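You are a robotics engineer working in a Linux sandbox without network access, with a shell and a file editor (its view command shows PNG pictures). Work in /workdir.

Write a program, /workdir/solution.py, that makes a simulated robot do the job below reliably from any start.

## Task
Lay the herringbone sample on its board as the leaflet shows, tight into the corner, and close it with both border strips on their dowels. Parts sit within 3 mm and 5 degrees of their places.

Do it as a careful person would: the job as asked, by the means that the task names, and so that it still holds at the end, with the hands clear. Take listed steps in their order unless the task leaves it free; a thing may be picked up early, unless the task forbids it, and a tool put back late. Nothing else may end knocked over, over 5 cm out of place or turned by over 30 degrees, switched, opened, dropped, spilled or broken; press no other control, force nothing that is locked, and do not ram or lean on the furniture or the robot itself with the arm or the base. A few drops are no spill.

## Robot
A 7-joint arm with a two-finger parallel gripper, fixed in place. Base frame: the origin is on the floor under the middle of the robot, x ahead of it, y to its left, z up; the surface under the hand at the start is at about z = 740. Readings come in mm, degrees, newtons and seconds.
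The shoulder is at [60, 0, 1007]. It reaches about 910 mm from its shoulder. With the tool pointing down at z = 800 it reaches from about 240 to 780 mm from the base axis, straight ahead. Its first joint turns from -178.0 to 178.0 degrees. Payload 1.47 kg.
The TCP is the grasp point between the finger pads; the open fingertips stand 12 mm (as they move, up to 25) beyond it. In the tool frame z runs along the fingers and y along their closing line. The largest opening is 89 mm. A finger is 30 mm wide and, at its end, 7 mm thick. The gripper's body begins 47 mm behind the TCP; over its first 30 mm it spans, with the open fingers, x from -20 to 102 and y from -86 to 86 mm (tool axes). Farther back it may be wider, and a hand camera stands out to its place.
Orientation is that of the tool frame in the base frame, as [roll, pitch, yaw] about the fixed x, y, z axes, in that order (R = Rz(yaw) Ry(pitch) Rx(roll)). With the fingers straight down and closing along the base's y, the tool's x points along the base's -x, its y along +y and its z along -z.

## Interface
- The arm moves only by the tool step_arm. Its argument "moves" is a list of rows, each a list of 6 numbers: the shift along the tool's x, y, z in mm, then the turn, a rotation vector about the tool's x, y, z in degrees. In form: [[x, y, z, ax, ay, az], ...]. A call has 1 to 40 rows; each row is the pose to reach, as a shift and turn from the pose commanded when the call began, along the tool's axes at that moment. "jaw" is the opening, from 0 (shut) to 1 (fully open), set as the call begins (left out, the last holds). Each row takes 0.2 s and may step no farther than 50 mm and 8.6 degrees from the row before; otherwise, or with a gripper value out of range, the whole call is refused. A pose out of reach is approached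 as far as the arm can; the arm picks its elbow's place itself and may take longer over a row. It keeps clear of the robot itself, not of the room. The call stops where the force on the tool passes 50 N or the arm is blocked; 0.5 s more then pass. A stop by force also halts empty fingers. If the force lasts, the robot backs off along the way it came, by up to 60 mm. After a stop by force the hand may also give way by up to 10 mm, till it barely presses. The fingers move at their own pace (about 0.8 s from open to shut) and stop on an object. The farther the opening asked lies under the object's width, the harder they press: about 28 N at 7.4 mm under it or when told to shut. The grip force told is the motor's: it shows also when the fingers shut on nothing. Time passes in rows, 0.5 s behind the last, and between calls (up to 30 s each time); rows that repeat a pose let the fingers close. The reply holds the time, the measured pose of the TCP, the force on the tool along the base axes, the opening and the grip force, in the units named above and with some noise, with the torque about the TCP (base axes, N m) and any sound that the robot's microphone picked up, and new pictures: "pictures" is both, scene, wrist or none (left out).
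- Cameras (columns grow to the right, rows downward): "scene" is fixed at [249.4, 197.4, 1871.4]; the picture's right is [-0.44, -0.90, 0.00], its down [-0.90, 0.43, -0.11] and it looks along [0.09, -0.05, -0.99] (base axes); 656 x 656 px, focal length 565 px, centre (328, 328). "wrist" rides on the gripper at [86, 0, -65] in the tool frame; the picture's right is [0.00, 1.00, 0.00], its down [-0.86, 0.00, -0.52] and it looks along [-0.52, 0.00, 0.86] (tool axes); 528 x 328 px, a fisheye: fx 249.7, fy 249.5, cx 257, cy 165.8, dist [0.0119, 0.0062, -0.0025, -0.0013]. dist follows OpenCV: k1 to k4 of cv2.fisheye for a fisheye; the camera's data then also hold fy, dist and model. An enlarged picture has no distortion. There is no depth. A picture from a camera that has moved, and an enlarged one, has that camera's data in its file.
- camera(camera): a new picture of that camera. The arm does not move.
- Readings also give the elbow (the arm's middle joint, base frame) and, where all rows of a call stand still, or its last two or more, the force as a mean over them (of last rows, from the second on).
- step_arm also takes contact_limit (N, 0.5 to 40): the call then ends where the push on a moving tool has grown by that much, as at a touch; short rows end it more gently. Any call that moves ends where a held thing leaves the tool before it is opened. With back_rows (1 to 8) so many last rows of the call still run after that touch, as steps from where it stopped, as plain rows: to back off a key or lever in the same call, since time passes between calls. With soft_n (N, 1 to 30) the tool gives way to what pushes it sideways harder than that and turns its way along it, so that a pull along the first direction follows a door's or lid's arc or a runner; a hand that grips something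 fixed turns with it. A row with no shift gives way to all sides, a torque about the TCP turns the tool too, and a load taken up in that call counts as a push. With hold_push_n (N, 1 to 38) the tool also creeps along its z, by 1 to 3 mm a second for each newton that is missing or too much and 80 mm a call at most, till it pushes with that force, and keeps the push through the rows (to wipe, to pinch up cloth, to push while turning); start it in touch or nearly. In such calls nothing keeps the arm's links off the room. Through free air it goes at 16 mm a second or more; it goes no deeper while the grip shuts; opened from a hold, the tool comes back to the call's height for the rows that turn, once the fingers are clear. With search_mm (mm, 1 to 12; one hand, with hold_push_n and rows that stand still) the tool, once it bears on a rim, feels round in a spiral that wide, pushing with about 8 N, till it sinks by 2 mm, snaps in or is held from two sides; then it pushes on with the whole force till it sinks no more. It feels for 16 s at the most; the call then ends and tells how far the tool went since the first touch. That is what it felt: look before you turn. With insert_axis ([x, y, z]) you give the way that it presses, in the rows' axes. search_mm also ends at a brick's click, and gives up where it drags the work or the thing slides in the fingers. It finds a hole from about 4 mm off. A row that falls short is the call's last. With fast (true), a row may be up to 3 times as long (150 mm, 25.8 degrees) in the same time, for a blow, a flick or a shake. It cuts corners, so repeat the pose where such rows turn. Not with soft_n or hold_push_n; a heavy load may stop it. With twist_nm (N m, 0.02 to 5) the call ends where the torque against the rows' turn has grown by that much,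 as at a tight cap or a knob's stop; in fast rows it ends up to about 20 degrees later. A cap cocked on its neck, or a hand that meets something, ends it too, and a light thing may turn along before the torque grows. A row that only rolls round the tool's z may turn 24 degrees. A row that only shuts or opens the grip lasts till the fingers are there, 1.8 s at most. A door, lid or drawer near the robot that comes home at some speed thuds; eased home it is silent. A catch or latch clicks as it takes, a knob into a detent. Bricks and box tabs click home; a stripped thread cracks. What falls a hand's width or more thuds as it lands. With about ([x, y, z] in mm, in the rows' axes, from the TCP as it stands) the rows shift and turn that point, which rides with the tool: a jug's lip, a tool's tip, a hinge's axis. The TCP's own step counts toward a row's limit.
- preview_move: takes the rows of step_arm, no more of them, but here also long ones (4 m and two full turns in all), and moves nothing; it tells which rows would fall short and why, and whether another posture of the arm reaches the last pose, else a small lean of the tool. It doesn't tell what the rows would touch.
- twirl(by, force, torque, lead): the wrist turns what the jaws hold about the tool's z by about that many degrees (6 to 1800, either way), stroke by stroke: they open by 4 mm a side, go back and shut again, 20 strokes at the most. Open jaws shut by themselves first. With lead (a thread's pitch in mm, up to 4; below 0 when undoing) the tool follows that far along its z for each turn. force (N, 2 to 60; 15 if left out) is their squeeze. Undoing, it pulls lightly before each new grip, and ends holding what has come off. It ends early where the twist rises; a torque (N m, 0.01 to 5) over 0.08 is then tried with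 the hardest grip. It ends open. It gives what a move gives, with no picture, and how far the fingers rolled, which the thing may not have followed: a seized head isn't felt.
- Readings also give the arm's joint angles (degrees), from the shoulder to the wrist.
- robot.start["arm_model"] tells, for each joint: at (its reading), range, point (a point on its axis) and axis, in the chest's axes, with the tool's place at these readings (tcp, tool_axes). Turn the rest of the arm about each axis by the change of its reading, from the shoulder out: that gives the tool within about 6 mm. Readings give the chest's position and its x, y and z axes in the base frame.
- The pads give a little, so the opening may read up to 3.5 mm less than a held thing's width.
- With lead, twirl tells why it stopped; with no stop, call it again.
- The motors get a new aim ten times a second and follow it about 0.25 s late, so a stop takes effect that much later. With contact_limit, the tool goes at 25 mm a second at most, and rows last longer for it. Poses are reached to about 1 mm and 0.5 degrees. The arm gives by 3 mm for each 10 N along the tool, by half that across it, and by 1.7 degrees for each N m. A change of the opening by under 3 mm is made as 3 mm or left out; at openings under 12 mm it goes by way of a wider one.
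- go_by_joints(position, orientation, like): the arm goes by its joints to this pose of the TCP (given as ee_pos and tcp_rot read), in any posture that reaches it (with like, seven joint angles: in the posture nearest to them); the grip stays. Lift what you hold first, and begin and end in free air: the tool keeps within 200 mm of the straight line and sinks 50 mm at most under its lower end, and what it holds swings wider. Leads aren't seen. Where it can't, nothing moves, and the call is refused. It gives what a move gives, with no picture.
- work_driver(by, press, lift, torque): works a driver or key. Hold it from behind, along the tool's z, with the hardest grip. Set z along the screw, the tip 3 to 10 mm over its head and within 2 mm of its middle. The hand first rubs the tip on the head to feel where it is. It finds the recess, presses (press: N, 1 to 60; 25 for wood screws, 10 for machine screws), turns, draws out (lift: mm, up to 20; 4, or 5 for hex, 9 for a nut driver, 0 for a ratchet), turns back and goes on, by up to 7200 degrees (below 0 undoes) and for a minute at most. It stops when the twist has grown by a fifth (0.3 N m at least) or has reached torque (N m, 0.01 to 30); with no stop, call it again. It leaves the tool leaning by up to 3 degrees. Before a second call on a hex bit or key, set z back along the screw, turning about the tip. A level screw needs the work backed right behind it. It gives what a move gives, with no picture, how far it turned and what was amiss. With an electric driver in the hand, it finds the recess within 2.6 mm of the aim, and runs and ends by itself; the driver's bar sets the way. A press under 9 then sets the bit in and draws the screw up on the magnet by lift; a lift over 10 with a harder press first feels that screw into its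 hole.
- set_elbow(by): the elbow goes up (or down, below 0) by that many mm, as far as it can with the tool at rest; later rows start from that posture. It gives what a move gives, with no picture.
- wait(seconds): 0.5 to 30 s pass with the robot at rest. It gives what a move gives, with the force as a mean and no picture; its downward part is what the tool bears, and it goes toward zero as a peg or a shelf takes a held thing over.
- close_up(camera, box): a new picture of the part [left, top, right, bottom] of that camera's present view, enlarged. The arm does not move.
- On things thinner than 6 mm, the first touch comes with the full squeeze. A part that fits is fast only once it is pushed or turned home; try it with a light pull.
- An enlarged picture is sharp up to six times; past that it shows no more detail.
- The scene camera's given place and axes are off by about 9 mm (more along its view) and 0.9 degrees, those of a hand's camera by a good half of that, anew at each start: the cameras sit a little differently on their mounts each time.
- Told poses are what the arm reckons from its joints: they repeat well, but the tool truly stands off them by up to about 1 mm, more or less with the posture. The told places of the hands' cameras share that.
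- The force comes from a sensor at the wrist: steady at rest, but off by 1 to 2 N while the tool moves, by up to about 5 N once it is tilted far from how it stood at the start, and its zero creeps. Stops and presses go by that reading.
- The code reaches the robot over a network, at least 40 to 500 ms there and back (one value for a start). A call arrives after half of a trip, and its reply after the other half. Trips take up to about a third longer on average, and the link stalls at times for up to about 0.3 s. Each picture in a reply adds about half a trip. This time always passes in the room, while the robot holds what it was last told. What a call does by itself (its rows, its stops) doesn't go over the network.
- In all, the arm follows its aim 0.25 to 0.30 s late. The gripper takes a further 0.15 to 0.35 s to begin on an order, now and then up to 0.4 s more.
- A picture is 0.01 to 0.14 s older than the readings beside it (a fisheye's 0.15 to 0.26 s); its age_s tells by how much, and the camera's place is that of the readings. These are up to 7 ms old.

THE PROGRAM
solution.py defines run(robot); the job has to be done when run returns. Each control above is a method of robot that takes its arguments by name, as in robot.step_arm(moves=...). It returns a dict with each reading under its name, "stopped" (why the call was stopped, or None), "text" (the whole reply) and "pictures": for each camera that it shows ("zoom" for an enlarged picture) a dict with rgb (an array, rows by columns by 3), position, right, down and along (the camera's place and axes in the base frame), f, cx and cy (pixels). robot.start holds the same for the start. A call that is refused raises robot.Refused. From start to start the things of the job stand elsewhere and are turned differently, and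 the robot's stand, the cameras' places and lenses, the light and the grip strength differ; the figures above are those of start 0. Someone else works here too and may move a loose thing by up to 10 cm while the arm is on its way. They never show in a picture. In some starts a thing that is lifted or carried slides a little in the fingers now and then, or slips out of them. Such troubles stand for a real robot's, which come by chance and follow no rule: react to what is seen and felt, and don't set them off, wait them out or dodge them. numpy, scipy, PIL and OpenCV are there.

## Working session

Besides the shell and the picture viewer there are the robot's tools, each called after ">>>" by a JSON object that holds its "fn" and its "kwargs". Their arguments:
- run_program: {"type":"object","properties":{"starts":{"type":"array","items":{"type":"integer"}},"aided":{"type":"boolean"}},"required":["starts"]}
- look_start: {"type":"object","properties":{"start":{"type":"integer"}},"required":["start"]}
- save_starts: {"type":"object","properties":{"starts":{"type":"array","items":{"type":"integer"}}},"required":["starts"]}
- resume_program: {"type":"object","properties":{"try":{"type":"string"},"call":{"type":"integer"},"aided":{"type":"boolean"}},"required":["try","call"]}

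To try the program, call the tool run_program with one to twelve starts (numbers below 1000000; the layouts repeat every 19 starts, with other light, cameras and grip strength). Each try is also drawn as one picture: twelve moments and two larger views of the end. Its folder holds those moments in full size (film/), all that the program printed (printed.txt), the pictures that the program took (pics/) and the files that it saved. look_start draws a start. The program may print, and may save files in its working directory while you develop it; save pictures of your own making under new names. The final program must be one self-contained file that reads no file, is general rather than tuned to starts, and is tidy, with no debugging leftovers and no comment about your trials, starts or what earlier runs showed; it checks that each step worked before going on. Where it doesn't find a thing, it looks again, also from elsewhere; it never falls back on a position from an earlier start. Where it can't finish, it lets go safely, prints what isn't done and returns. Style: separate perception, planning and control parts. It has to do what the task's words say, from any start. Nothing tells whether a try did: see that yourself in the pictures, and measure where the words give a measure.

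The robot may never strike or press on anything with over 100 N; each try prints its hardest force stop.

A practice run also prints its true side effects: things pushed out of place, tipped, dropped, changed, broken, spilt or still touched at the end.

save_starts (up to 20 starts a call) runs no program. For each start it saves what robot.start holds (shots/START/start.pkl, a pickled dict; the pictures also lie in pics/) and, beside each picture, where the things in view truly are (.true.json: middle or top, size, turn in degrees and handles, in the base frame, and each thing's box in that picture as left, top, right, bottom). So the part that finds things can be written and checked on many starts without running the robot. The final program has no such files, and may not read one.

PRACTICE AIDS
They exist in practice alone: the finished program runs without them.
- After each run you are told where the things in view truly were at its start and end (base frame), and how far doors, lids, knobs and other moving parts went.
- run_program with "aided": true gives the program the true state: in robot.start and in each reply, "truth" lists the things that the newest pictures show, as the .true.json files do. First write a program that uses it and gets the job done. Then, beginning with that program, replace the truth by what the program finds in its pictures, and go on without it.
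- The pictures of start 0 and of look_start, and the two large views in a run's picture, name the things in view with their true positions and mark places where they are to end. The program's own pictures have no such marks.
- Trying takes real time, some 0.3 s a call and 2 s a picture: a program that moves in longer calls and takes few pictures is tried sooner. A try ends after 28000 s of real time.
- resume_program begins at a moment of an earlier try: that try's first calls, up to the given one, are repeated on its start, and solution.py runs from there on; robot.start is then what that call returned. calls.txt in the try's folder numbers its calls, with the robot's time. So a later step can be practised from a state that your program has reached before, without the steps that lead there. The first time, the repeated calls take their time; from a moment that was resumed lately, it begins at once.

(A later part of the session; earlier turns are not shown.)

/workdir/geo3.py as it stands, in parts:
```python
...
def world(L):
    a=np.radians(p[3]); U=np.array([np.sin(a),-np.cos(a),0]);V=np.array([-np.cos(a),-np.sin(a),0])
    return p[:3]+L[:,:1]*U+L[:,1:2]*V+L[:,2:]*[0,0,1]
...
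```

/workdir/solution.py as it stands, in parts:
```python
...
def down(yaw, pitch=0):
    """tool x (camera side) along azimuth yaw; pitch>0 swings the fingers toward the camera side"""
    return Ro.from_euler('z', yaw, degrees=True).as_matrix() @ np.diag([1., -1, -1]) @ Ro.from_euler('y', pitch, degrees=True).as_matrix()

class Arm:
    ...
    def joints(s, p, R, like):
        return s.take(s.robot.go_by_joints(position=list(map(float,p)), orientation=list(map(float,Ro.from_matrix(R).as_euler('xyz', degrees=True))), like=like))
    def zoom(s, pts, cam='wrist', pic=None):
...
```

```bash
cd /workdir
mkdir -p src; cat > src/a_geometry.py <<'E'
"""Lay the herringbone sample on its board and close it with the two border strips.

Sections: geometry, the kit, perception, planning, control, the job.
Lengths are in mm and angles in degrees; poses are 4x4 matrices, in the base frame unless named otherwise.
"""
import itertools
from dataclasses import dataclass

import cv2
import numpy as np
from scipy.optimize import least_squares
from scipy.spatial.transform import Rotation


# ======================================================================================
# Geometry
# ======================================================================================

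CORNER_SIGNS = np.array(list(itertools.product((-1.0, 1.0), repeat=3)))
inverse = np.linalg.inv


def frame(position=(0, 0, 0), axes=np.eye(3)):
    pose = np.eye(4)
    pose[:3, :3], pose[:3, 3] = axes, position
    return pose


def shift(x=0.0, y=0.0, z=0.0):
    return frame((x, y, z))


def turn(x=0.0, y=0.0, z=0.0):
    """The turn by a rotation vector."""
    return frame(axes=Rotation.from_rotvec((x, y, z), degrees=True).as_matrix())


def motion(six):
    """The pose that a shift and a rotation vector stand for."""
    return shift(*six[:3]) @ turn(*six[3:])


def six_of(pose):
    return np.r_[pose[:3, 3], Rotation.from_matrix(pose[:3, :3]).as_rotvec(degrees=True)]


def between(start, end, share):
    return start @ motion(six_of(inverse(start) @ end) * share)


def raised(pose, height):
    return shift(z=height) @ pose


def place(pose, points):
    return np.asarray(points, float) @ pose[:3, :3].T + pose[:3, 3]


def heading(vector):
    return np.degrees(np.arctan2(vector[1], vector[0]))


def wrap(angle, period=360.0):
    return (angle + period / 2) % period - period / 2


def tilt_of(pose):
    """How far the z axis of a pose is from the vertical, up or down."""
    return np.degrees(np.arccos(min(abs(pose[2, 2]), 1.0)))


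@dataclass(eq=False)
class Box:
    pose: np.ndarray
    size: np.ndarray

    @staticmethod
    def spanning(x, y, z):
        limits = np.array([x, y, z], float)
        return Box(frame(limits.mean(1)), np.abs(limits[:, 1] - limits[:, 0]))

    @property
    def centre(self):
        return self.pose[:3, 3]

    def moved(self, pose):
        return Box(pose @ self.pose, self.size)

    def corners(self, margin=0.0):
        return place(self.pose, CORNER_SIGNS * (self.size / 2 + margin))

    def hides(self, eye, points):
        """Which of the points lie behind this box as seen from the eye."""
        to_box = inverse(self.pose)
        origin = place(to_box, eye)
        rays = place(to_box, points) - origin + 1e-9
        limits = (np.array([[-0.5], [0.5]]) * (self.size - 0.6) - origin)[:, None] / rays
        enter, leave = limits.min(0).max(1), limits.max(0).min(1)
        return (enter < leave) & (enter < 1) & (leave > 0)


def clearance(boxes, others):
    """The smallest gap between two sets of boxes (separating axes); negative where they overlap."""
    if not boxes or not others:
        return np.inf
    a, b = (np.array([box.pose for box in group]) for group in (boxes, others))
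    half_a, half_b = (np.array([box.size / 2 for box in group]) for group in (boxes, others))
    offset = b[None, :, :3, 3] - a[:, None, :3, 3]
    rough = np.linalg.norm(offset, axis=2) - np.linalg.norm(half_a, axis=1)[:, None] - np.linalg.norm(half_b, axis=1)
    i, j = np.nonzero(rough < 40)
    if not len(i):
        return 40.0
    axes_a, axes_b = a[i, :3, :3].transpose(0, 2, 1), b[j, :3, :3].transpose(0, 2, 1)
    crossed = np.cross(axes_a[:, :, None], axes_b[:, None]).reshape(-1, 9, 3)
    axes = np.concatenate([axes_a, axes_b, crossed], 1)
    axes = axes / np.maximum(np.linalg.norm(axes, axis=2, keepdims=True), 1e-6)
    gaps = np.abs(axes @ offset[i, j][:, :, None])
    gaps -= np.abs(axes @ a[i, :3, :3]) @ half_a[i][:, :, None] + np.abs(axes @ b[j, :3, :3]) @ half_b[j][:, :, None]
    return float(np.where(np.linalg.norm(axes, axis=2) > 0.5, gaps[..., 0], -np.inf).max(1).min())


# ======================================================================================
# The kit and the hand
#
# Board frame: the origin is the fences' inner corner on the board's top, x runs along the left
# fence (down the leaflet's plan), y along the far fence (to the plan's right), z is up.
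# ======================================================================================

TABLE_Z = 740.0
CELL = 40.0
THICKNESS = 19.0
FIELD = 240.5
PLATE_THICKNESS = 12.0
STRIP_LENGTH, STRIP_WIDTH = 264.0, 24.0
HOLE_OFFSET, HOLE_RADIUS = 90.0, 4.3
DOWEL_HEIGHT = 15.0


@dataclass(frozen=True)
class Kind:
    wood: str
    length: float
    width: float = CELL

    @property
    def size(self):
        return np.array([self.length, self.width, THICKNESS])

    @property
    def symmetry(self):
        """The smallest turn about the vertical that leaves such a part as it was."""
        return 90 if self.length == self.width else 180

    def __str__(self):
        if self.wood == 'cherry':
            return 'border strip'
        return '%s %s block' % (('square', 'short', 'long')[round(self.length / CELL) - 1], self.wood)


STRIP = Kind('cherry', STRIP_LENGTH, STRIP_WIDTH)


@dataclass(eq=False)
class Slot:
    """The place of one part, in the board frame."""
    name: str
    kind: Kind
    pose: np.ndarray


def block_slot(wood, cells, row, column):
    """Oak runs along the rows of the plan and walnut down its columns."""
    extent = np.array([1, cells] if wood == 'oak' else [cells, 1])
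    centre = (np.array([row, column]) + extent / 2) * CELL
    kind = Kind(wood, cells * CELL)
    pose = shift(*centre, THICKNESS / 2) @ turn(z=90 if wood == 'oak' else 0)
    return Slot('%s at row %d, column %d' % (kind, row + 1, column + 1), kind, pose)


# The leaflet's steps 2 to 5 as (wood, cells, row, column), each ordered from the corner outward.
LEAFLET_STEPS = (
    (('oak', 3, 0, 0), ('walnut', 3, 1, 0), ('walnut', 1, 0, 3), ('oak', 3, 1, 1)),
    (('oak', 1, 4, 0), ('walnut', 3, 2, 1), ('walnut', 2, 0, 4), ('oak', 3, 2, 2)),
    (('oak', 2, 5, 0), ('walnut', 3, 3, 2), ('walnut', 3, 0, 5), ('oak', 3, 3, 3)),
    (('walnut', 2, 4, 3), ('oak', 2, 4, 4), ('walnut', 1, 5, 4), ('oak', 1, 5, 5)),
)
BLOCK_SLOTS = [block_slot(*entry) for step in LEAFLET_STEPS for entry in step]
STRIP_SLOTS = [
    Slot('near border strip', STRIP, shift(252.8, 132.3, THICKNESS / 2) @ turn(z=90)),
    Slot('right border strip', STRIP, shift(108.2, 252.8, THICKNESS / 2)),
]
DOWEL_PLACES = [place(slot.pose, (side * HOLE_OFFSET, 0, 0))[:2] for slot in STRIP_SLOTS for side in (-1, 1)]

PLATE = Box.spanning((-30, FIELD + 30), (-30, FIELD + 30), (-PLATE_THICKNESS, 0))
FENCES = [Box.spanning((-STRIP_WIDTH, 0), (-STRIP_WIDTH, FIELD), (0, THICKNESS)),
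          Box.spanning((0, FIELD + STRIP_WIDTH), (-STRIP_WIDTH, 0), (0, THICKNESS))]
DOWELS = [Box.spanning((x - 4, x + 4), (y - 4, y + 4), (0, DOWEL_HEIGHT)) for x, y in DOWEL_PLACES]
TABS = [Box.spanning(x, (FIELD / 2 - 12, FIELD / 2 + 12), (-PLATE_THICKNESS, -4))
        for x in ((-51, -30), (FIELD + 30, FIELD + 51))]

# Leaflet frame: the origin is the middle of its lower edge and x points from its face to its back.
LEAFLET_WIDTH = 420.0
LEAFLET_BOXES = [Box.spanning((0, 150), (-215, 215), (0, 305)).moved(turn(y=27)),
                 Box.spanning((120, 260), (-215, 215), (0, 200))]

MAX_OPENING = 89.0
FINGER_HALF_WIDTH = 15.0
CAMERA_IN_TOOL = frame((86, 0, -65)) @ turn(y=-31.1) @ turn(z=90)
FISHEYE_FOCAL, FISHEYE_CENTRE, FISHEYE_SIZE = 249.7, np.array([257.0, 165.8]), np.array([528, 328])


def fingertip(opening):
    """How far the fingertips stand beyond the TCP; they swing on an arc."""
    return float(np.interp(opening, (0, 18, 27, 40, 53, 71, 89), (24.4, 25.3, 25.0, 24.1, 22.6, 18.5, 12.4)))


def finger_boxes(opening):
    """Both fingers in the tool frame: the thin plate, the rib on its back and the knuckle."""
    tip, inner = fingertip(opening), opening / 2
    pieces = ((FINGER_HALF_WIDTH, 6.8, (tip - 40, tip)), (8.5, 13.6, (tip - 40, tip - 7.5)),
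              (13.5, 17.0, (-47, tip - 37)))
    return [Box.spanning((-half, half), (side * inner, side * (inner + thickness)), z)
            for half, thickness, z in pieces for side in (-1, 1)]


def palm_boxes(opening):
    """The gripper's links and the face of its body, in the tool frame."""
    span = 54 + 0.37 * opening
    return [Box.spanning((-9, 9), (side * opening / 2, side * span), (-80, fingertip(opening) - 52))
            for side in (-1, 1)] + [Box.spanning((-28, 28), (-53, 53), (-62, -47))]


BODY_BOXES = [Box.spanning((-40, 40), (-55, 55), (-300, -62)),
              Box.spanning((-57, -30), (-25, 25), (-119, -79)),
              Box.spanning((35, 109), (-22, 22), (-125, -60))]


def hand_boxes(tool, opening):
    return [box.moved(tool) for box in finger_boxes(opening) + palm_boxes(opening) + BODY_BOXES]


@dataclass(eq=False)
class Part:
    """A block or strip and where it was last seen; slot is set once it has been laid."""
    kind: Kind
    pose: np.ndarray
    slot: Slot = None

    @property
    def box(self):
        return Box(self.pose, self.kind.size)


class World:
    """What is known of the table."""

    def __init__(self, board):
        self.board = board
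        self.leaflet = None
        self.parts = []

    def board_boxes(self):
        return [box.moved(self.board) for box in [PLATE] + FENCES + DOWELS + TABS]

    def leaflet_boxes(self):
        return [] if self.leaflet is None else [box.moved(self.leaflet) for box in LEAFLET_BOXES]

    def part_boxes(self, without=None):
        return [part.box for part in self.parts if part is not without]

    def obstacles(self, without=None):
        return self.board_boxes() + self.part_boxes(without)
E
cat > src/b_perception.py <<'E'


# ======================================================================================
# Perception
# ======================================================================================

class Camera:
    """What is learnt about the wrist camera: how it sits on its mount, and its colour cast."""

    def __init__(self):
        self.mount = np.eye(4)
        self.white = np.ones(3)


class View:
    """One enlarged, undistorted picture of the wrist camera."""

    def __init__(self, picture, tool, opening, camera):
        self.camera, self.tool, self.opening = camera, tool, opening
        self.focal = picture['f']
        self.centre = np.array([picture['cx'], picture['cy']]) - 0.5
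        axes = np.column_stack([picture['right'], picture['down'], picture['along']])
        self.told = frame(picture['position'], Rotation.from_matrix(axes).as_matrix())
        rgb = cv2.GaussianBlur(np.asarray(picture['rgb'], np.float32), (0, 0), 0.8)
        self.rgb = rgb * np.float32(70 / max(rgb.mean(), 1.0))
        hand = [box.moved(tool) for box in finger_boxes(opening) + palm_boxes(opening)]
        self.open_area = 1 - self.outline(hand, 2.5)

    @property
    def pose(self):
        return self.told @ self.camera.mount

    @property
    def eye(self):
        return self.pose[:3, 3]

    def project(self, points, pose=None):
        """The pixels of points, and how many pixels a millimetre spans there."""
        pose = self.pose if pose is None else pose
        local = (points - pose[:3, 3]) @ pose[:3, :3]
        scale = self.focal / np.maximum(local[..., 2], 1.0)
        return local[..., :2] * scale[..., None] + self.centre, scale

    def outline(self, boxes, margin=0.0):
        """A mask of the pixels that the boxes cover."""
        mask = np.zeros(self.rgb.shape[:2], np.float32)
        for box in boxes:
            pixels = np.clip(self.project(box.corners(margin))[0], -3e4, 3e4)
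            cv2.fillConvexPoly(mask, cv2.convexHull(np.round(pixels).astype(np.int32)), 1.0)
        return mask

    def sees(self, points, occluders=()):
        seen = sample(self.open_area, self.project(points)[0]) > 0.99
        for box in occluders:
            seen &= ~box.hides(self.eye, points)
        return seen

    def tones(self):
        """Per pixel, with the cast removed: warmth (red over blue), redness (red over green), lightness."""
        red, green, blue = cv2.split(np.log(self.rgb / self.camera.white.astype(np.float32) + 4))
        return cv2.merge([red - blue, red - green, green])

    def contrast(self, pixels, normals, step):
        """The colour step across an edge at these pixels, as a share of the brightness there."""
        ahead, behind = sample(self.rgb, pixels + normals * step), sample(self.rgb, pixels - normals * step)
        return np.linalg.norm(ahead - behind, axis=-1) / ((ahead + behind).mean(-1) + 60)


def sample(image, pixels):
    """The image's values at any array of pixel places; zero outside."""
    flat = np.asarray(pixels, np.float32).reshape(-1, 2)
    rows = np.pad(flat, ((0, 1024 - len(flat) % 1024), (0, 0))).reshape(-1, 1024, 2)
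    values = cv2.remap(image, rows, None, cv2.INTER_LINEAR).reshape((-1,) + image.shape[2:])
    return values[:len(flat)].reshape(pixels.shape[:-1] + image.shape[2:])


# ---------------------------------------------------------------- fitting models to edges

@dataclass
class Edges:
    """Points on a model's edges with the edges' directions; side numbers the edge of each point."""
    points: np.ndarray
    tangents: np.ndarray
    side: np.ndarray

    @staticmethod
    def of_lines(lines, spacing):
        points, tangents, side = [], [], []
        for number, (start, end) in enumerate(np.array(lines, float)):
            length = np.linalg.norm(end - start)
            for distance in np.linspace(2.5, length - 2.5, max(int(length / spacing), 8)):
                points.append(start + (end - start) * distance / length)
                tangents.append((end - start) / length)
                side.append(number)
        return Edges(np.array(points), np.array(tangents), np.array(side))

    def __getitem__(self, chosen):
        return Edges(self.points[chosen], self.tangents[chosen], self.side[chosen])

    def in_picture(self, view, pose):
        """The points' pixels, the edges' unit normals there and the pixels per millimetre."""
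        pixels, scale = view.project(place(pose, self.points))
        along = view.project(place(pose, self.points + 0.5 * self.tangents))[0] - pixels
        normals = along[:, ::-1] * (1, -1) / (np.linalg.norm(along, axis=1, keepdims=True) + 1e-9)
        return pixels, normals, scale


def ring(corners, z):
    """The lines of a level polygon."""
    return [((*a, z), (*b, z)) for a, b in zip(corners, corners[1:] + corners[:1])]


def part_edges(kind, spacing=4.0):
    """The rim of a part's top face, and a strip's holes."""
    x, y, z = kind.size / 2
    edges = Edges.of_lines(ring([(-x, -y), (x, -y), (x, y), (-x, y)], z), spacing)
    if kind != STRIP:
        return edges
    angles = np.tile(np.linspace(0, 2 * np.pi, 20, endpoint=False), 2)
    radial = np.column_stack([np.cos(angles), np.sin(angles), 0 * angles])
    rims = HOLE_RADIUS * radial + np.repeat([(-HOLE_OFFSET, 0, z), (HOLE_OFFSET, 0, z)], 20, axis=0)
    return Edges(np.r_[edges.points, rims], np.r_[edges.tangents, np.cross((0, 0, 1), radial)],
                 np.r_[edges.side, np.repeat((4, 5), 20)])


def board_edges():
    """The rims of the fences' top and of the plate's top."""
    out, far, low, high = -STRIP_WIDTH, FIELD + STRIP_WIDTH, -30, FIELD + 30
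    return Edges.of_lines(ring([(out, out), (far, out), (far, 0), (0, 0), (0, FIELD), (out, FIELD)], THICKNESS)
                          + ring([(low, low), (high, low), (high, high), (low, high)], 0), 5.0)


@dataclass
class Matches:
    """Model points together with the picture edges found for them."""
    view: View
    points: np.ndarray
    pixels: np.ndarray
    normals: np.ndarray
    scale: np.ndarray
    sought: int

    def misfit(self, pose, camera_pose=None):
        """How far, in mm, each point lies from its edge with the model at this pose."""
        pixels = self.view.project(place(pose, self.points), camera_pose)[0]
        return ((pixels - self.pixels) * self.normals).sum(1) / self.scale


def match_edges(view, edges, pose, reach, occluders=(), offset=(0, 0)):
    """Looks for the clearest edge within reach of each visible model point."""
    edges = edges[view.sees(place(pose, edges.points), occluders)]
    pixels, normals, scale = edges.in_picture(view, pose)
    pixels = pixels + offset
    steps = np.linspace(-1, 1, 33) * np.maximum(reach * scale, 2.0)[:, None]
    lines = pixels[:, None] + steps[..., None] * normals[:, None]
    inside = (sample(view.open_area, lines[:, [0, -1]] + 2 * normals[:, None] * [[-1], [1]]) > 0.99).all(1)
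    strength = np.mean([view.contrast(lines + aside * normals[:, None, ::-1] * (1, -1), normals[:, None], 0.8)
                        for aside in (-1.5, 0, 1.5)], axis=0)
    best, peak = strength.argmax(1), strength.max(1, initial=0)
    near_peak = np.abs(steps - steps[np.arange(len(best)), best][:, None]) < 2
    weights = np.maximum(strength - 0.7 * peak[:, None], 0) * near_peak + 1e-9
    found = pixels + normals * ((weights * steps).sum(1) / weights.sum(1))[:, None]
    good = inside & (best > 0) & (best < 32) & (peak > 0.025)
    return Matches(view, edges.points[good], found[good], normals[good], scale[good], int(inside.sum()))


def support_of(matches, pose):
    """The share of the visible model points that lie on an edge of the pictures."""
    hits = sum((np.abs(m.misfit(pose)) < np.maximum(0.6, 0.9 / m.scale)).sum() for m in matches)
    return hits / max(sum(m.sought for m in matches), 20)


def fit_edges(views, edges, pose, freedom, reaches, occluders=()):
    """Moves a model onto the pictures' edges; freedom is the spread allowed along and about its own axes.

    Returns the pose and its support.
    """
    freedom = np.asarray(freedom, float)
    scaled = np.zeros(6)
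    for reach in reaches:
        matches = [match_edges(view, edges, pose @ motion(scaled * freedom), reach, occluders) for view in views]

        def residuals(trial):
            moved = pose @ motion(trial * freedom)
            return np.concatenate([m.misfit(moved) for m in matches] + [0.3 * trial])

        scaled = least_squares(residuals, scaled, loss='cauchy', f_scale=reach / 4, max_nfev=12).x
    pose = pose @ motion(scaled * freedom)
    return pose, support_of([match_edges(view, edges, pose, 2.0, occluders) for view in views], pose)


ON_A_LEVEL = (5, 5, 0.02, 0.02, 0.02, 8)


# ---------------------------------------------------------------- maps of the table

class TableMap:
    """A grid over the table, and pictures laid onto it."""
    LOW, HIGH = np.array([100.0, -800.0]), np.array([1050.0, 800.0])

    def __init__(self, step):
        self.step = step
        self.columns, self.rows = ((self.HIGH - self.LOW) / step).astype(int)

    def points(self, z):
        x, y = np.meshgrid(np.arange(self.columns), np.arange(self.rows))
        return np.dstack([x * self.step + self.LOW[0], y * self.step + self.LOW[1], np.full(x.shape, z)])

    def lay(self, view, image, z):
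        """The image as it falls on the level z."""
        return cv2.remap(image, view.project(self.points(z))[0].astype(np.float32), None, cv2.INTER_LINEAR)

    def weight(self, view, z, usable):
        """How much a view counts at each cell: most where it looks straight down."""
        rays = self.points(z) - view.eye
        return (self.lay(view, usable, z) > 0.99) * (rays[..., 2] ** 2 / (rays ** 2).sum(2)) ** 4

    def blend(self, views, z):
        """The tones of all views on the level z, and which cells were seen."""
        weights = [self.weight(view, z, view.open_area) for view in views]
        total = sum(weights)
        tones = sum(self.lay(view, view.tones(), z) * weight[..., None] for view, weight in zip(views, weights))
        return tones / (total[..., None] + 1e-9), total > 1e-3

    def cover(self, boxes, margin):
        """A mask of the cells under the boxes."""
        mask = np.zeros((self.rows, self.columns), np.uint8)
        for box in boxes:
            cells = np.round((box.corners(margin)[:, :2] - self.LOW) / self.step).astype(np.int32)
            cv2.fillConvexPoly(mask, cv2.convexHull(cells), 1)
        return mask > 0

    def best_match(self, layers, radius, yaws, allowed=None):
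        """Where a pattern fits best. Each layer is a map with its (x range, y range, weight) patches.

        Returns the score and the pattern's pose on the floor plan.
        """
        half = int(radius / self.step)
        grid = np.dstack(np.meshgrid(*[np.arange(-half, half + 1) * self.step] * 2))
        best = (-np.inf, None)
        for yaw in yaws:
            x, y = np.moveaxis(grid @ turn(z=yaw)[:2, :2], 2, 0)
            score = 0
            for image, patches in layers:
                masks = [((x >= xs[0]) & (x <= xs[1]) & (y >= ys[0]) & (y <= ys[1]), w) for xs, ys, w in patches]
                kernel = sum(mask * w / max(mask.sum(), 1) for mask, w in masks)
                score = score + cv2.filter2D(image.astype(np.float32), -1, kernel, borderType=cv2.BORDER_CONSTANT)
            if allowed is not None:
                score = np.where(allowed, score, -np.inf)
            row, column = np.unravel_index(score.argmax(), score.shape)
            if score[row, column] > best[0]:
                best = (score[row, column], shift(*(self.LOW + self.step * np.array([column, row]))) @ turn(z=yaw))
        return best


def ramp(values, low, high):
    return np.clip((values - low) / (high - low), 0, 1)


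# ---------------------------------------------------------------- the board and the leaflet

def find_board(views):
    """The board's rough pose, from its red corner around a plain field; None if it isn't in the pictures."""
    table = TableMap(3.0)
    tones, seen = table.blend(views, TABLE_Z + PLATE_THICKNESS + THICKNESS)
    red = ramp(tones[..., 1], 0.3, 0.55) * seen
    plain = ramp(-np.abs(tones[..., 0] - 0.05), -0.4, -0.25) * seen
    near, far = -FIELD / 2, FIELD / 2
    fence, outside, whole = (near - 24, near), (near - 42, near - 28), (near - 24, far)
    layers = [(red, [(fence, whole, 0.3), (whole, fence, 0.3), (outside, whole, -0.15), (whole, outside, -0.15),
                     ((near + 14, far), (near + 14, far), -0.4)]),
              (plain, [((near + 20, far), (near + 20, far), 0.4)])]
    _, pose = table.best_match(layers, 235, np.arange(0, 360, 6))
    score, pose = table.best_match(layers, 235, heading(pose[:, 0]) + np.arange(-4, 4.1, 1))
    return pose @ shift(near, near, TABLE_Z + PLATE_THICKNESS) if score > 0.65 else None


def board_colour(views, board):
    """The colour of the bare grey field, which serves as the camera's white."""
    cells = place(board, [(x, y, 0) for x in range(40, 220, 10) for y in range(40, 220, 10)])
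    colours = np.concatenate([sample(view.rgb, view.project(cells[view.sees(cells)])[0]) for view in views])
    return np.median(colours / colours[:, 1:2], axis=0)


def picture_offset(view, edges, pose, occluders):
    """The shift in the picture, of up to 15 mm, that lays the model's edges best on the picture's."""
    pixels, normals, scale = edges[view.sees(place(pose, edges.points), occluders)].in_picture(view, pose)
    steps = np.arange(-15, 15.1, 1.0) * np.median(scale)
    offsets = np.array(list(itertools.product(steps, steps)))
    contrast = view.contrast(pixels + offsets[:, None], normals, 1.5 * np.median(scale))
    return offsets[np.minimum(contrast, 0.3).mean(1).argmax()]


def calibrate(views, board, camera):
    """Fits the board's pose and the camera's seat on its mount to views from several sides.

    Sets the camera's mount; returns the board's pose and its support.
    """
    edges = board_edges()
    freedom = np.array([20, 20, 0.3, 0.01, 0.01, 3, 4, 4, 6, 0.6, 0.6, 0.6])
    scaled = np.zeros(12)
    pose = board
    for number, reach in enumerate((4.0, 3.0, 2.0, 1.5, 1.2)):
        fences = [box.moved(pose) for box in FENCES]
        matches = [match_edges(view, edges, pose, reach, fences,
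                               picture_offset(view, edges, pose, fences) if number == 0 else (0, 0)) for view in views]

        def residuals(trial):
            moved, mount = board @ motion((trial * freedom)[:6]), motion((trial * freedom)[6:])
            return np.concatenate([m.misfit(moved, m.view.told @ mount) for m in matches] + [0.3 * trial])

        if number == 0:
            scaled = least_squares(residuals, scaled, loss='soft_l1').x
        scaled = least_squares(residuals, scaled, loss='cauchy', f_scale=reach / 4).x
        pose, camera.mount = board @ motion((scaled * freedom)[:6]), motion((scaled * freedom)[6:])
    return pose, support_of(matches, pose)


def find_leaflet(views, board):
    """The pose of the leaflet that stands behind the board, from its lower edge; None if it isn't seen."""
    table = TableMap(3.0)
    tones, seen = table.blend(views, TABLE_Z)
    cloth = (1 - 2 * ramp(tones[..., 0], -0.35, -0.12)) * seen
    local = place(inverse(board), table.points(TABLE_Z))
    behind = (local[..., 0] < -45) & (local[..., 0] > -330) & (np.abs(local[..., 1] - FIELD / 2) < 300)
    half = LEAFLET_WIDTH / 2
    layers = [(cloth, [((-14, -2), (-half, half), 0.35), ((2, 14), (-half, half), -0.35),
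                       ((0, 20), (half + 2, half + 30), 0.1), ((0, 20), (-half - 30, -half - 2), 0.1),
                       ((2, 20), (half - 30, half - 2), -0.05), ((2, 20), (2 - half, 30 - half), -0.05)])]
    score, pose = table.best_match(layers, 250, heading(-board[:, 0]) + np.arange(-40, 40.1, 1.5), behind)
    return raised(pose, TABLE_Z) if score > 0.55 else None


# ---------------------------------------------------------------- parts

def top_tones(views, box, occluders=()):
    """The median tones of a box's top face, and the lightness of the ground around it; None if hidden."""
    shares = np.array(list(itertools.product(np.linspace(-0.4, 0.4, 9), np.linspace(-0.35, 0.35, 5), [0.5])))
    face = place(box.pose, shares * box.size)
    found = [sample(view.tones(), view.project(face[view.sees(face, occluders)])[0]) for view in views]
    found = np.concatenate(found)
    return np.median(found, axis=0) if len(found) >= 10 else None


def footprint_map(table, views, world):
    """Maps of what stands on the table: how surely a cell is under wood, and the tones of its top."""
    top = TABLE_Z + THICKNESS
    solid, tones, total = 0, 0, 1e-6
    for view in views:
        picture = view.tones()
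        wooden = ramp(picture[..., 0], -0.1, 0.3)
        unknown = np.maximum(view.outline([PLATE.moved(world.board)]), 1 - view.open_area)
        levels = [table.lay(view, np.maximum(wooden, unknown), z) for z in (TABLE_Z + 3, top - 8)]
        weight = table.weight(view, top, view.open_area * (1 - view.outline(world.leaflet_boxes())))
        solid = solid + weight * np.min(levels + [table.lay(view, wooden, top)], axis=0)
        tones = tones + weight[..., None] * table.lay(view, picture, top)
        total = total + weight
    return solid / total, tones / total[..., None]


def find_blobs(views, world, known):
    """The wooden things on the table that aren't among the known boxes, each as a level box."""
    table = TableMap(1.5)
    solid, tones = footprint_map(table, views, world)
    wood = (solid > 0.5) & ~table.cover([PLATE.moved(world.board)] + known, 1.5)
    red = cv2.medianBlur(tones[..., 1].astype(np.float32), 5) > 0.42
    blobs = []
    for mask in (wood & red, wood & ~red):
        mask = cv2.morphologyEx(mask.astype(np.uint8), cv2.MORPH_CLOSE, np.ones((3, 3)))
        mask = cv2.morphologyEx(mask, cv2.MORPH_OPEN, cv2.getStructuringElement(cv2.MORPH_ELLIPSE, (7, 7)))
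        for contour in cv2.findContours(mask, cv2.RETR_EXTERNAL, cv2.CHAIN_APPROX_SIMPLE)[0]:
            centre, sides, angle = cv2.minAreaRect(contour)
            if cv2.contourArea(contour) * table.step ** 2 > 400:
                pose = shift(*(table.LOW + np.array(centre) * table.step), TABLE_Z + THICKNESS / 2)
                size = np.r_[np.sort(sides)[::-1] * table.step + 1, THICKNESS]
                blobs.append(Box(pose @ turn(z=angle + (0 if sides[0] > sides[1] else 90)), size))
    return blobs
E
cat > t_board.py <<'E'
import pickle,time,sys
exec(open('src/a_geometry.py').read()+open('src/b_perception.py').read())
np.set_printoptions(precision=2,suppress=True,linewidth=170)
def load(s):
    d=pickle.load(open(f'runs/007_start{s}/data.pkl','rb'));cam=Camera()
    V=[View(z,frame(z['P'],z['R']),z['w'],cam) for z in d['views']]
    return d,cam,V
if __name__=='__main__':
  S={}
  for s in (100,101,102,103,104,105,106,107,108,12):
    d,cam,V=load(s);t=time.time()
    b0=find_board(V[1:3]);t1=time.time();cam.white=board_colour(V[:4],b0)
    b,sup=calibrate(V[1:3]+V[4:9],b0,cam);t2=time.time()
    w=World(b);w.leaflet=find_leaflet(V[:4],b);t3=time.time()
    blobs=find_blobs(V[:4],w,[]);t4=time.time()
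    print(s,b0[:2,3],b[:3,3],round(heading(b[:,0]),2),'sup%.2f'%sup,six_of(cam.mount),'leaf',None if w.leaflet is None else (w.leaflet[:2,3],round(heading(w.leaflet[:,0]))),len(blobs),np.diff([t,t1,t2,t3,t4]))
    print('   ',sorted([(int(x.size[0]),int(x.size[1])) for x in blobs]))
    S[s]=(b,cam.mount,cam.white,w.leaflet,[(x.pose,x.size) for x in blobs])
  pickle.dump(S,open('cal.pkl','wb'))
E
python3 t_board.py
```

```text
100 [568.25 103.25] [574.91 100.53 751.96] -179.9 sup0.77 [ 4.74  0.87  0.42  0.66 -0.16  0.47] leaf (array([703., -47.]), 2) 26 [1.47 0.46 0.61 0.92]
    [(38, 37), (41, 40), (45, 45), (46, 44), (49, 11), (59, 44), (77, 36), (77, 36), (82, 13), (83, 45), (85, 42), (92, 46), (111, 39), (113, 47), (115, 86), (117, 40), (118, 36), (120, 38), (121, 42), (122, 43), (123, 44), (124, 44), (125, 45), (164, 85), (263, 28), (264, 28)]
101 [711.33 155.13] [723.12 150.23 753.92] 180.0 sup0.78 [ 5.8   0.11 -5.76  0.8   0.33 -0.22] leaf (array([808., 178.]), 6) 20 [1.18 0.45 0.56 0.91]
    [(40, 20), (41, 39), (44, 29), (45, 44), (47, 45), (79, 39), (80, 41), (80, 51), (84, 45), (84, 45), (119, 38), (120, 39), (121, 40), (121, 42), (124, 44), (125, 47), (126, 45), (161, 118), (265, 26), (268, 27)]
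102 [670.25 148.25] [675.24 151.09 755.91] -179.96 sup0.76 [ -0.71   2.28 -11.88  -0.08   0.05   0.01] leaf (array([787.,  58.]), -7) 22 [1.2  0.39 0.58 0.88]
    [(40, 40), (41, 19), (42, 41), (45, 44), (46, 45), (48, 29), (68, 40), (81, 42), (82, 38), (84, 44), (84, 46), (85, 50), (119, 40), (120, 39), (122, 42), (122, 43), (124, 43), (125, 46), (126, 46), (170, 134), (220, 29), (263, 28)]
103 [622.25  49.25] [626.06  49.5  753.34] 179.87 sup0.89 [ 1.03 -4.36  1.86 -0.06 -0.34  0.21] leaf (array([754.,  34.]), -7) 22 [1.19 0.37 0.58 0.85]
    [(31, 28), (39, 39), (41, 40), (44, 43), (45, 44), (55, 41), (78, 39), (79, 40), (84, 44), (86, 44), (119, 40), (120, 42), (121, 39), (124, 43), (124, 44), (124, 45), (124, 46), (163, 59), (265, 27), (267, 27), (340, 115), (433, 47)]
104 [678.33 149.13] [675.39 150.28 752.83] -179.99 sup0.93 [ 2.49  1.23  3.14  0.11 -0.23 -0.38] leaf None 23 [1.22 0.34 0.58 0.83]
    [(39, 39), (41, 39), (44, 44), (48, 30), (51, 44), (55, 33), (62, 20), (64, 39), (76, 26), (79, 39), (81, 39), (83, 44), (83, 51), (84, 44), (118, 40), (119, 38), (120, 40), (122, 41), (124, 44), (124, 44), (125, 45), (265, 27), (266, 27)]
105 [529.25 202.25] [524.9  201.05 752.43] -179.95 sup0.75 [ 0.76  0.77  4.41 -0.36  0.3   0.  ] leaf (array([640.,  43.]), -5) 24 [1.37 0.42 0.56 0.86]
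    [(42, 38), (42, 39), (45, 44), (45, 45), (53, 26), (55, 38), (59, 38), (82, 37), (83, 42), (84, 42), (86, 45), (98, 16), (118, 37), (118, 40), (120, 37), (123, 42), (123, 44), (125, 44), (125, 45), (131, 51), (133, 50), (172, 77), (266, 28), (268, 28)]
106 [679.25 199.25] [674.02 203.07 726.35] -179.39 sup0.56 [  2.31 -12.96  21.03  -1.65  -0.65  -0.75] leaf (array([736., 184.]), 0) 22 [1.25 0.39 0.62 0.94]
    [(38, 37), (39, 39), (41, 40), (41, 40), (43, 28), (45, 24), (74, 37), (77, 38), (79, 58), (80, 47), (91, 44), (92, 47), (116, 39), (117, 42), (118, 40), (118, 42), (119, 43), (122, 36), (126, 38), (151, 68), (248, 25), (262, 25)]
107 [523.25 151.25] [526.12 150.55 751.24] 179.98 sup0.86 [-0.83 -5.82  6.23 -0.36  0.32  0.49] leaf (array([619.,  46.]), -3) 21 [1.52 0.64 0.76 0.96]
    [(41, 40), (41, 41), (42, 41), (43, 40), (47, 25), (76, 34), (79, 35), (83, 43), (84, 44), (112, 49), (117, 37), (118, 34), (118, 41), (119, 37), (119, 44), (122, 44), (124, 43), (124, 45), (173, 119), (265, 27), (265, 28)]
108 [520.25 196.25] [525.02 200.36 751.34] 179.91 sup0.84 [-0.4  -4.89  2.69 -0.06 -0.34  0.01] leaf (array([622.,  25.]), 0) 25 [1.31 0.62 0.84 1.06]
    [(41, 37), (43, 40), (44, 43), (45, 16), (52, 16), (59, 28), (78, 36), (82, 39), (83, 43), (83, 46), (85, 59), (98, 14), (114, 47), (118, 40), (119, 39), (120, 39), (120, 40), (122, 44), (123, 43), (124, 44), (125, 44), (263, 27), (266, 26), (286, 74), (287, 55)]
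12 [523.25 151.25] [521.23 150.79 766.36] -179.9 sup0.55 [ 1.61  9.38 -4.94  0.95 -0.04  0.37] leaf (array([619.,  46.]), -2) 23 [1.23 0.58 0.69 0.89]
    [(43, 41), (43, 43), (44, 43), (45, 44), (55, 32), (68, 15), (81, 38), (84, 38), (87, 45), (87, 47), (117, 40), (117, 43), (119, 52), (123, 37), (125, 40), (125, 46), (127, 45), (128, 45), (128, 48), (179, 131), (245, 16), (270, 28), (274, 28)]
```

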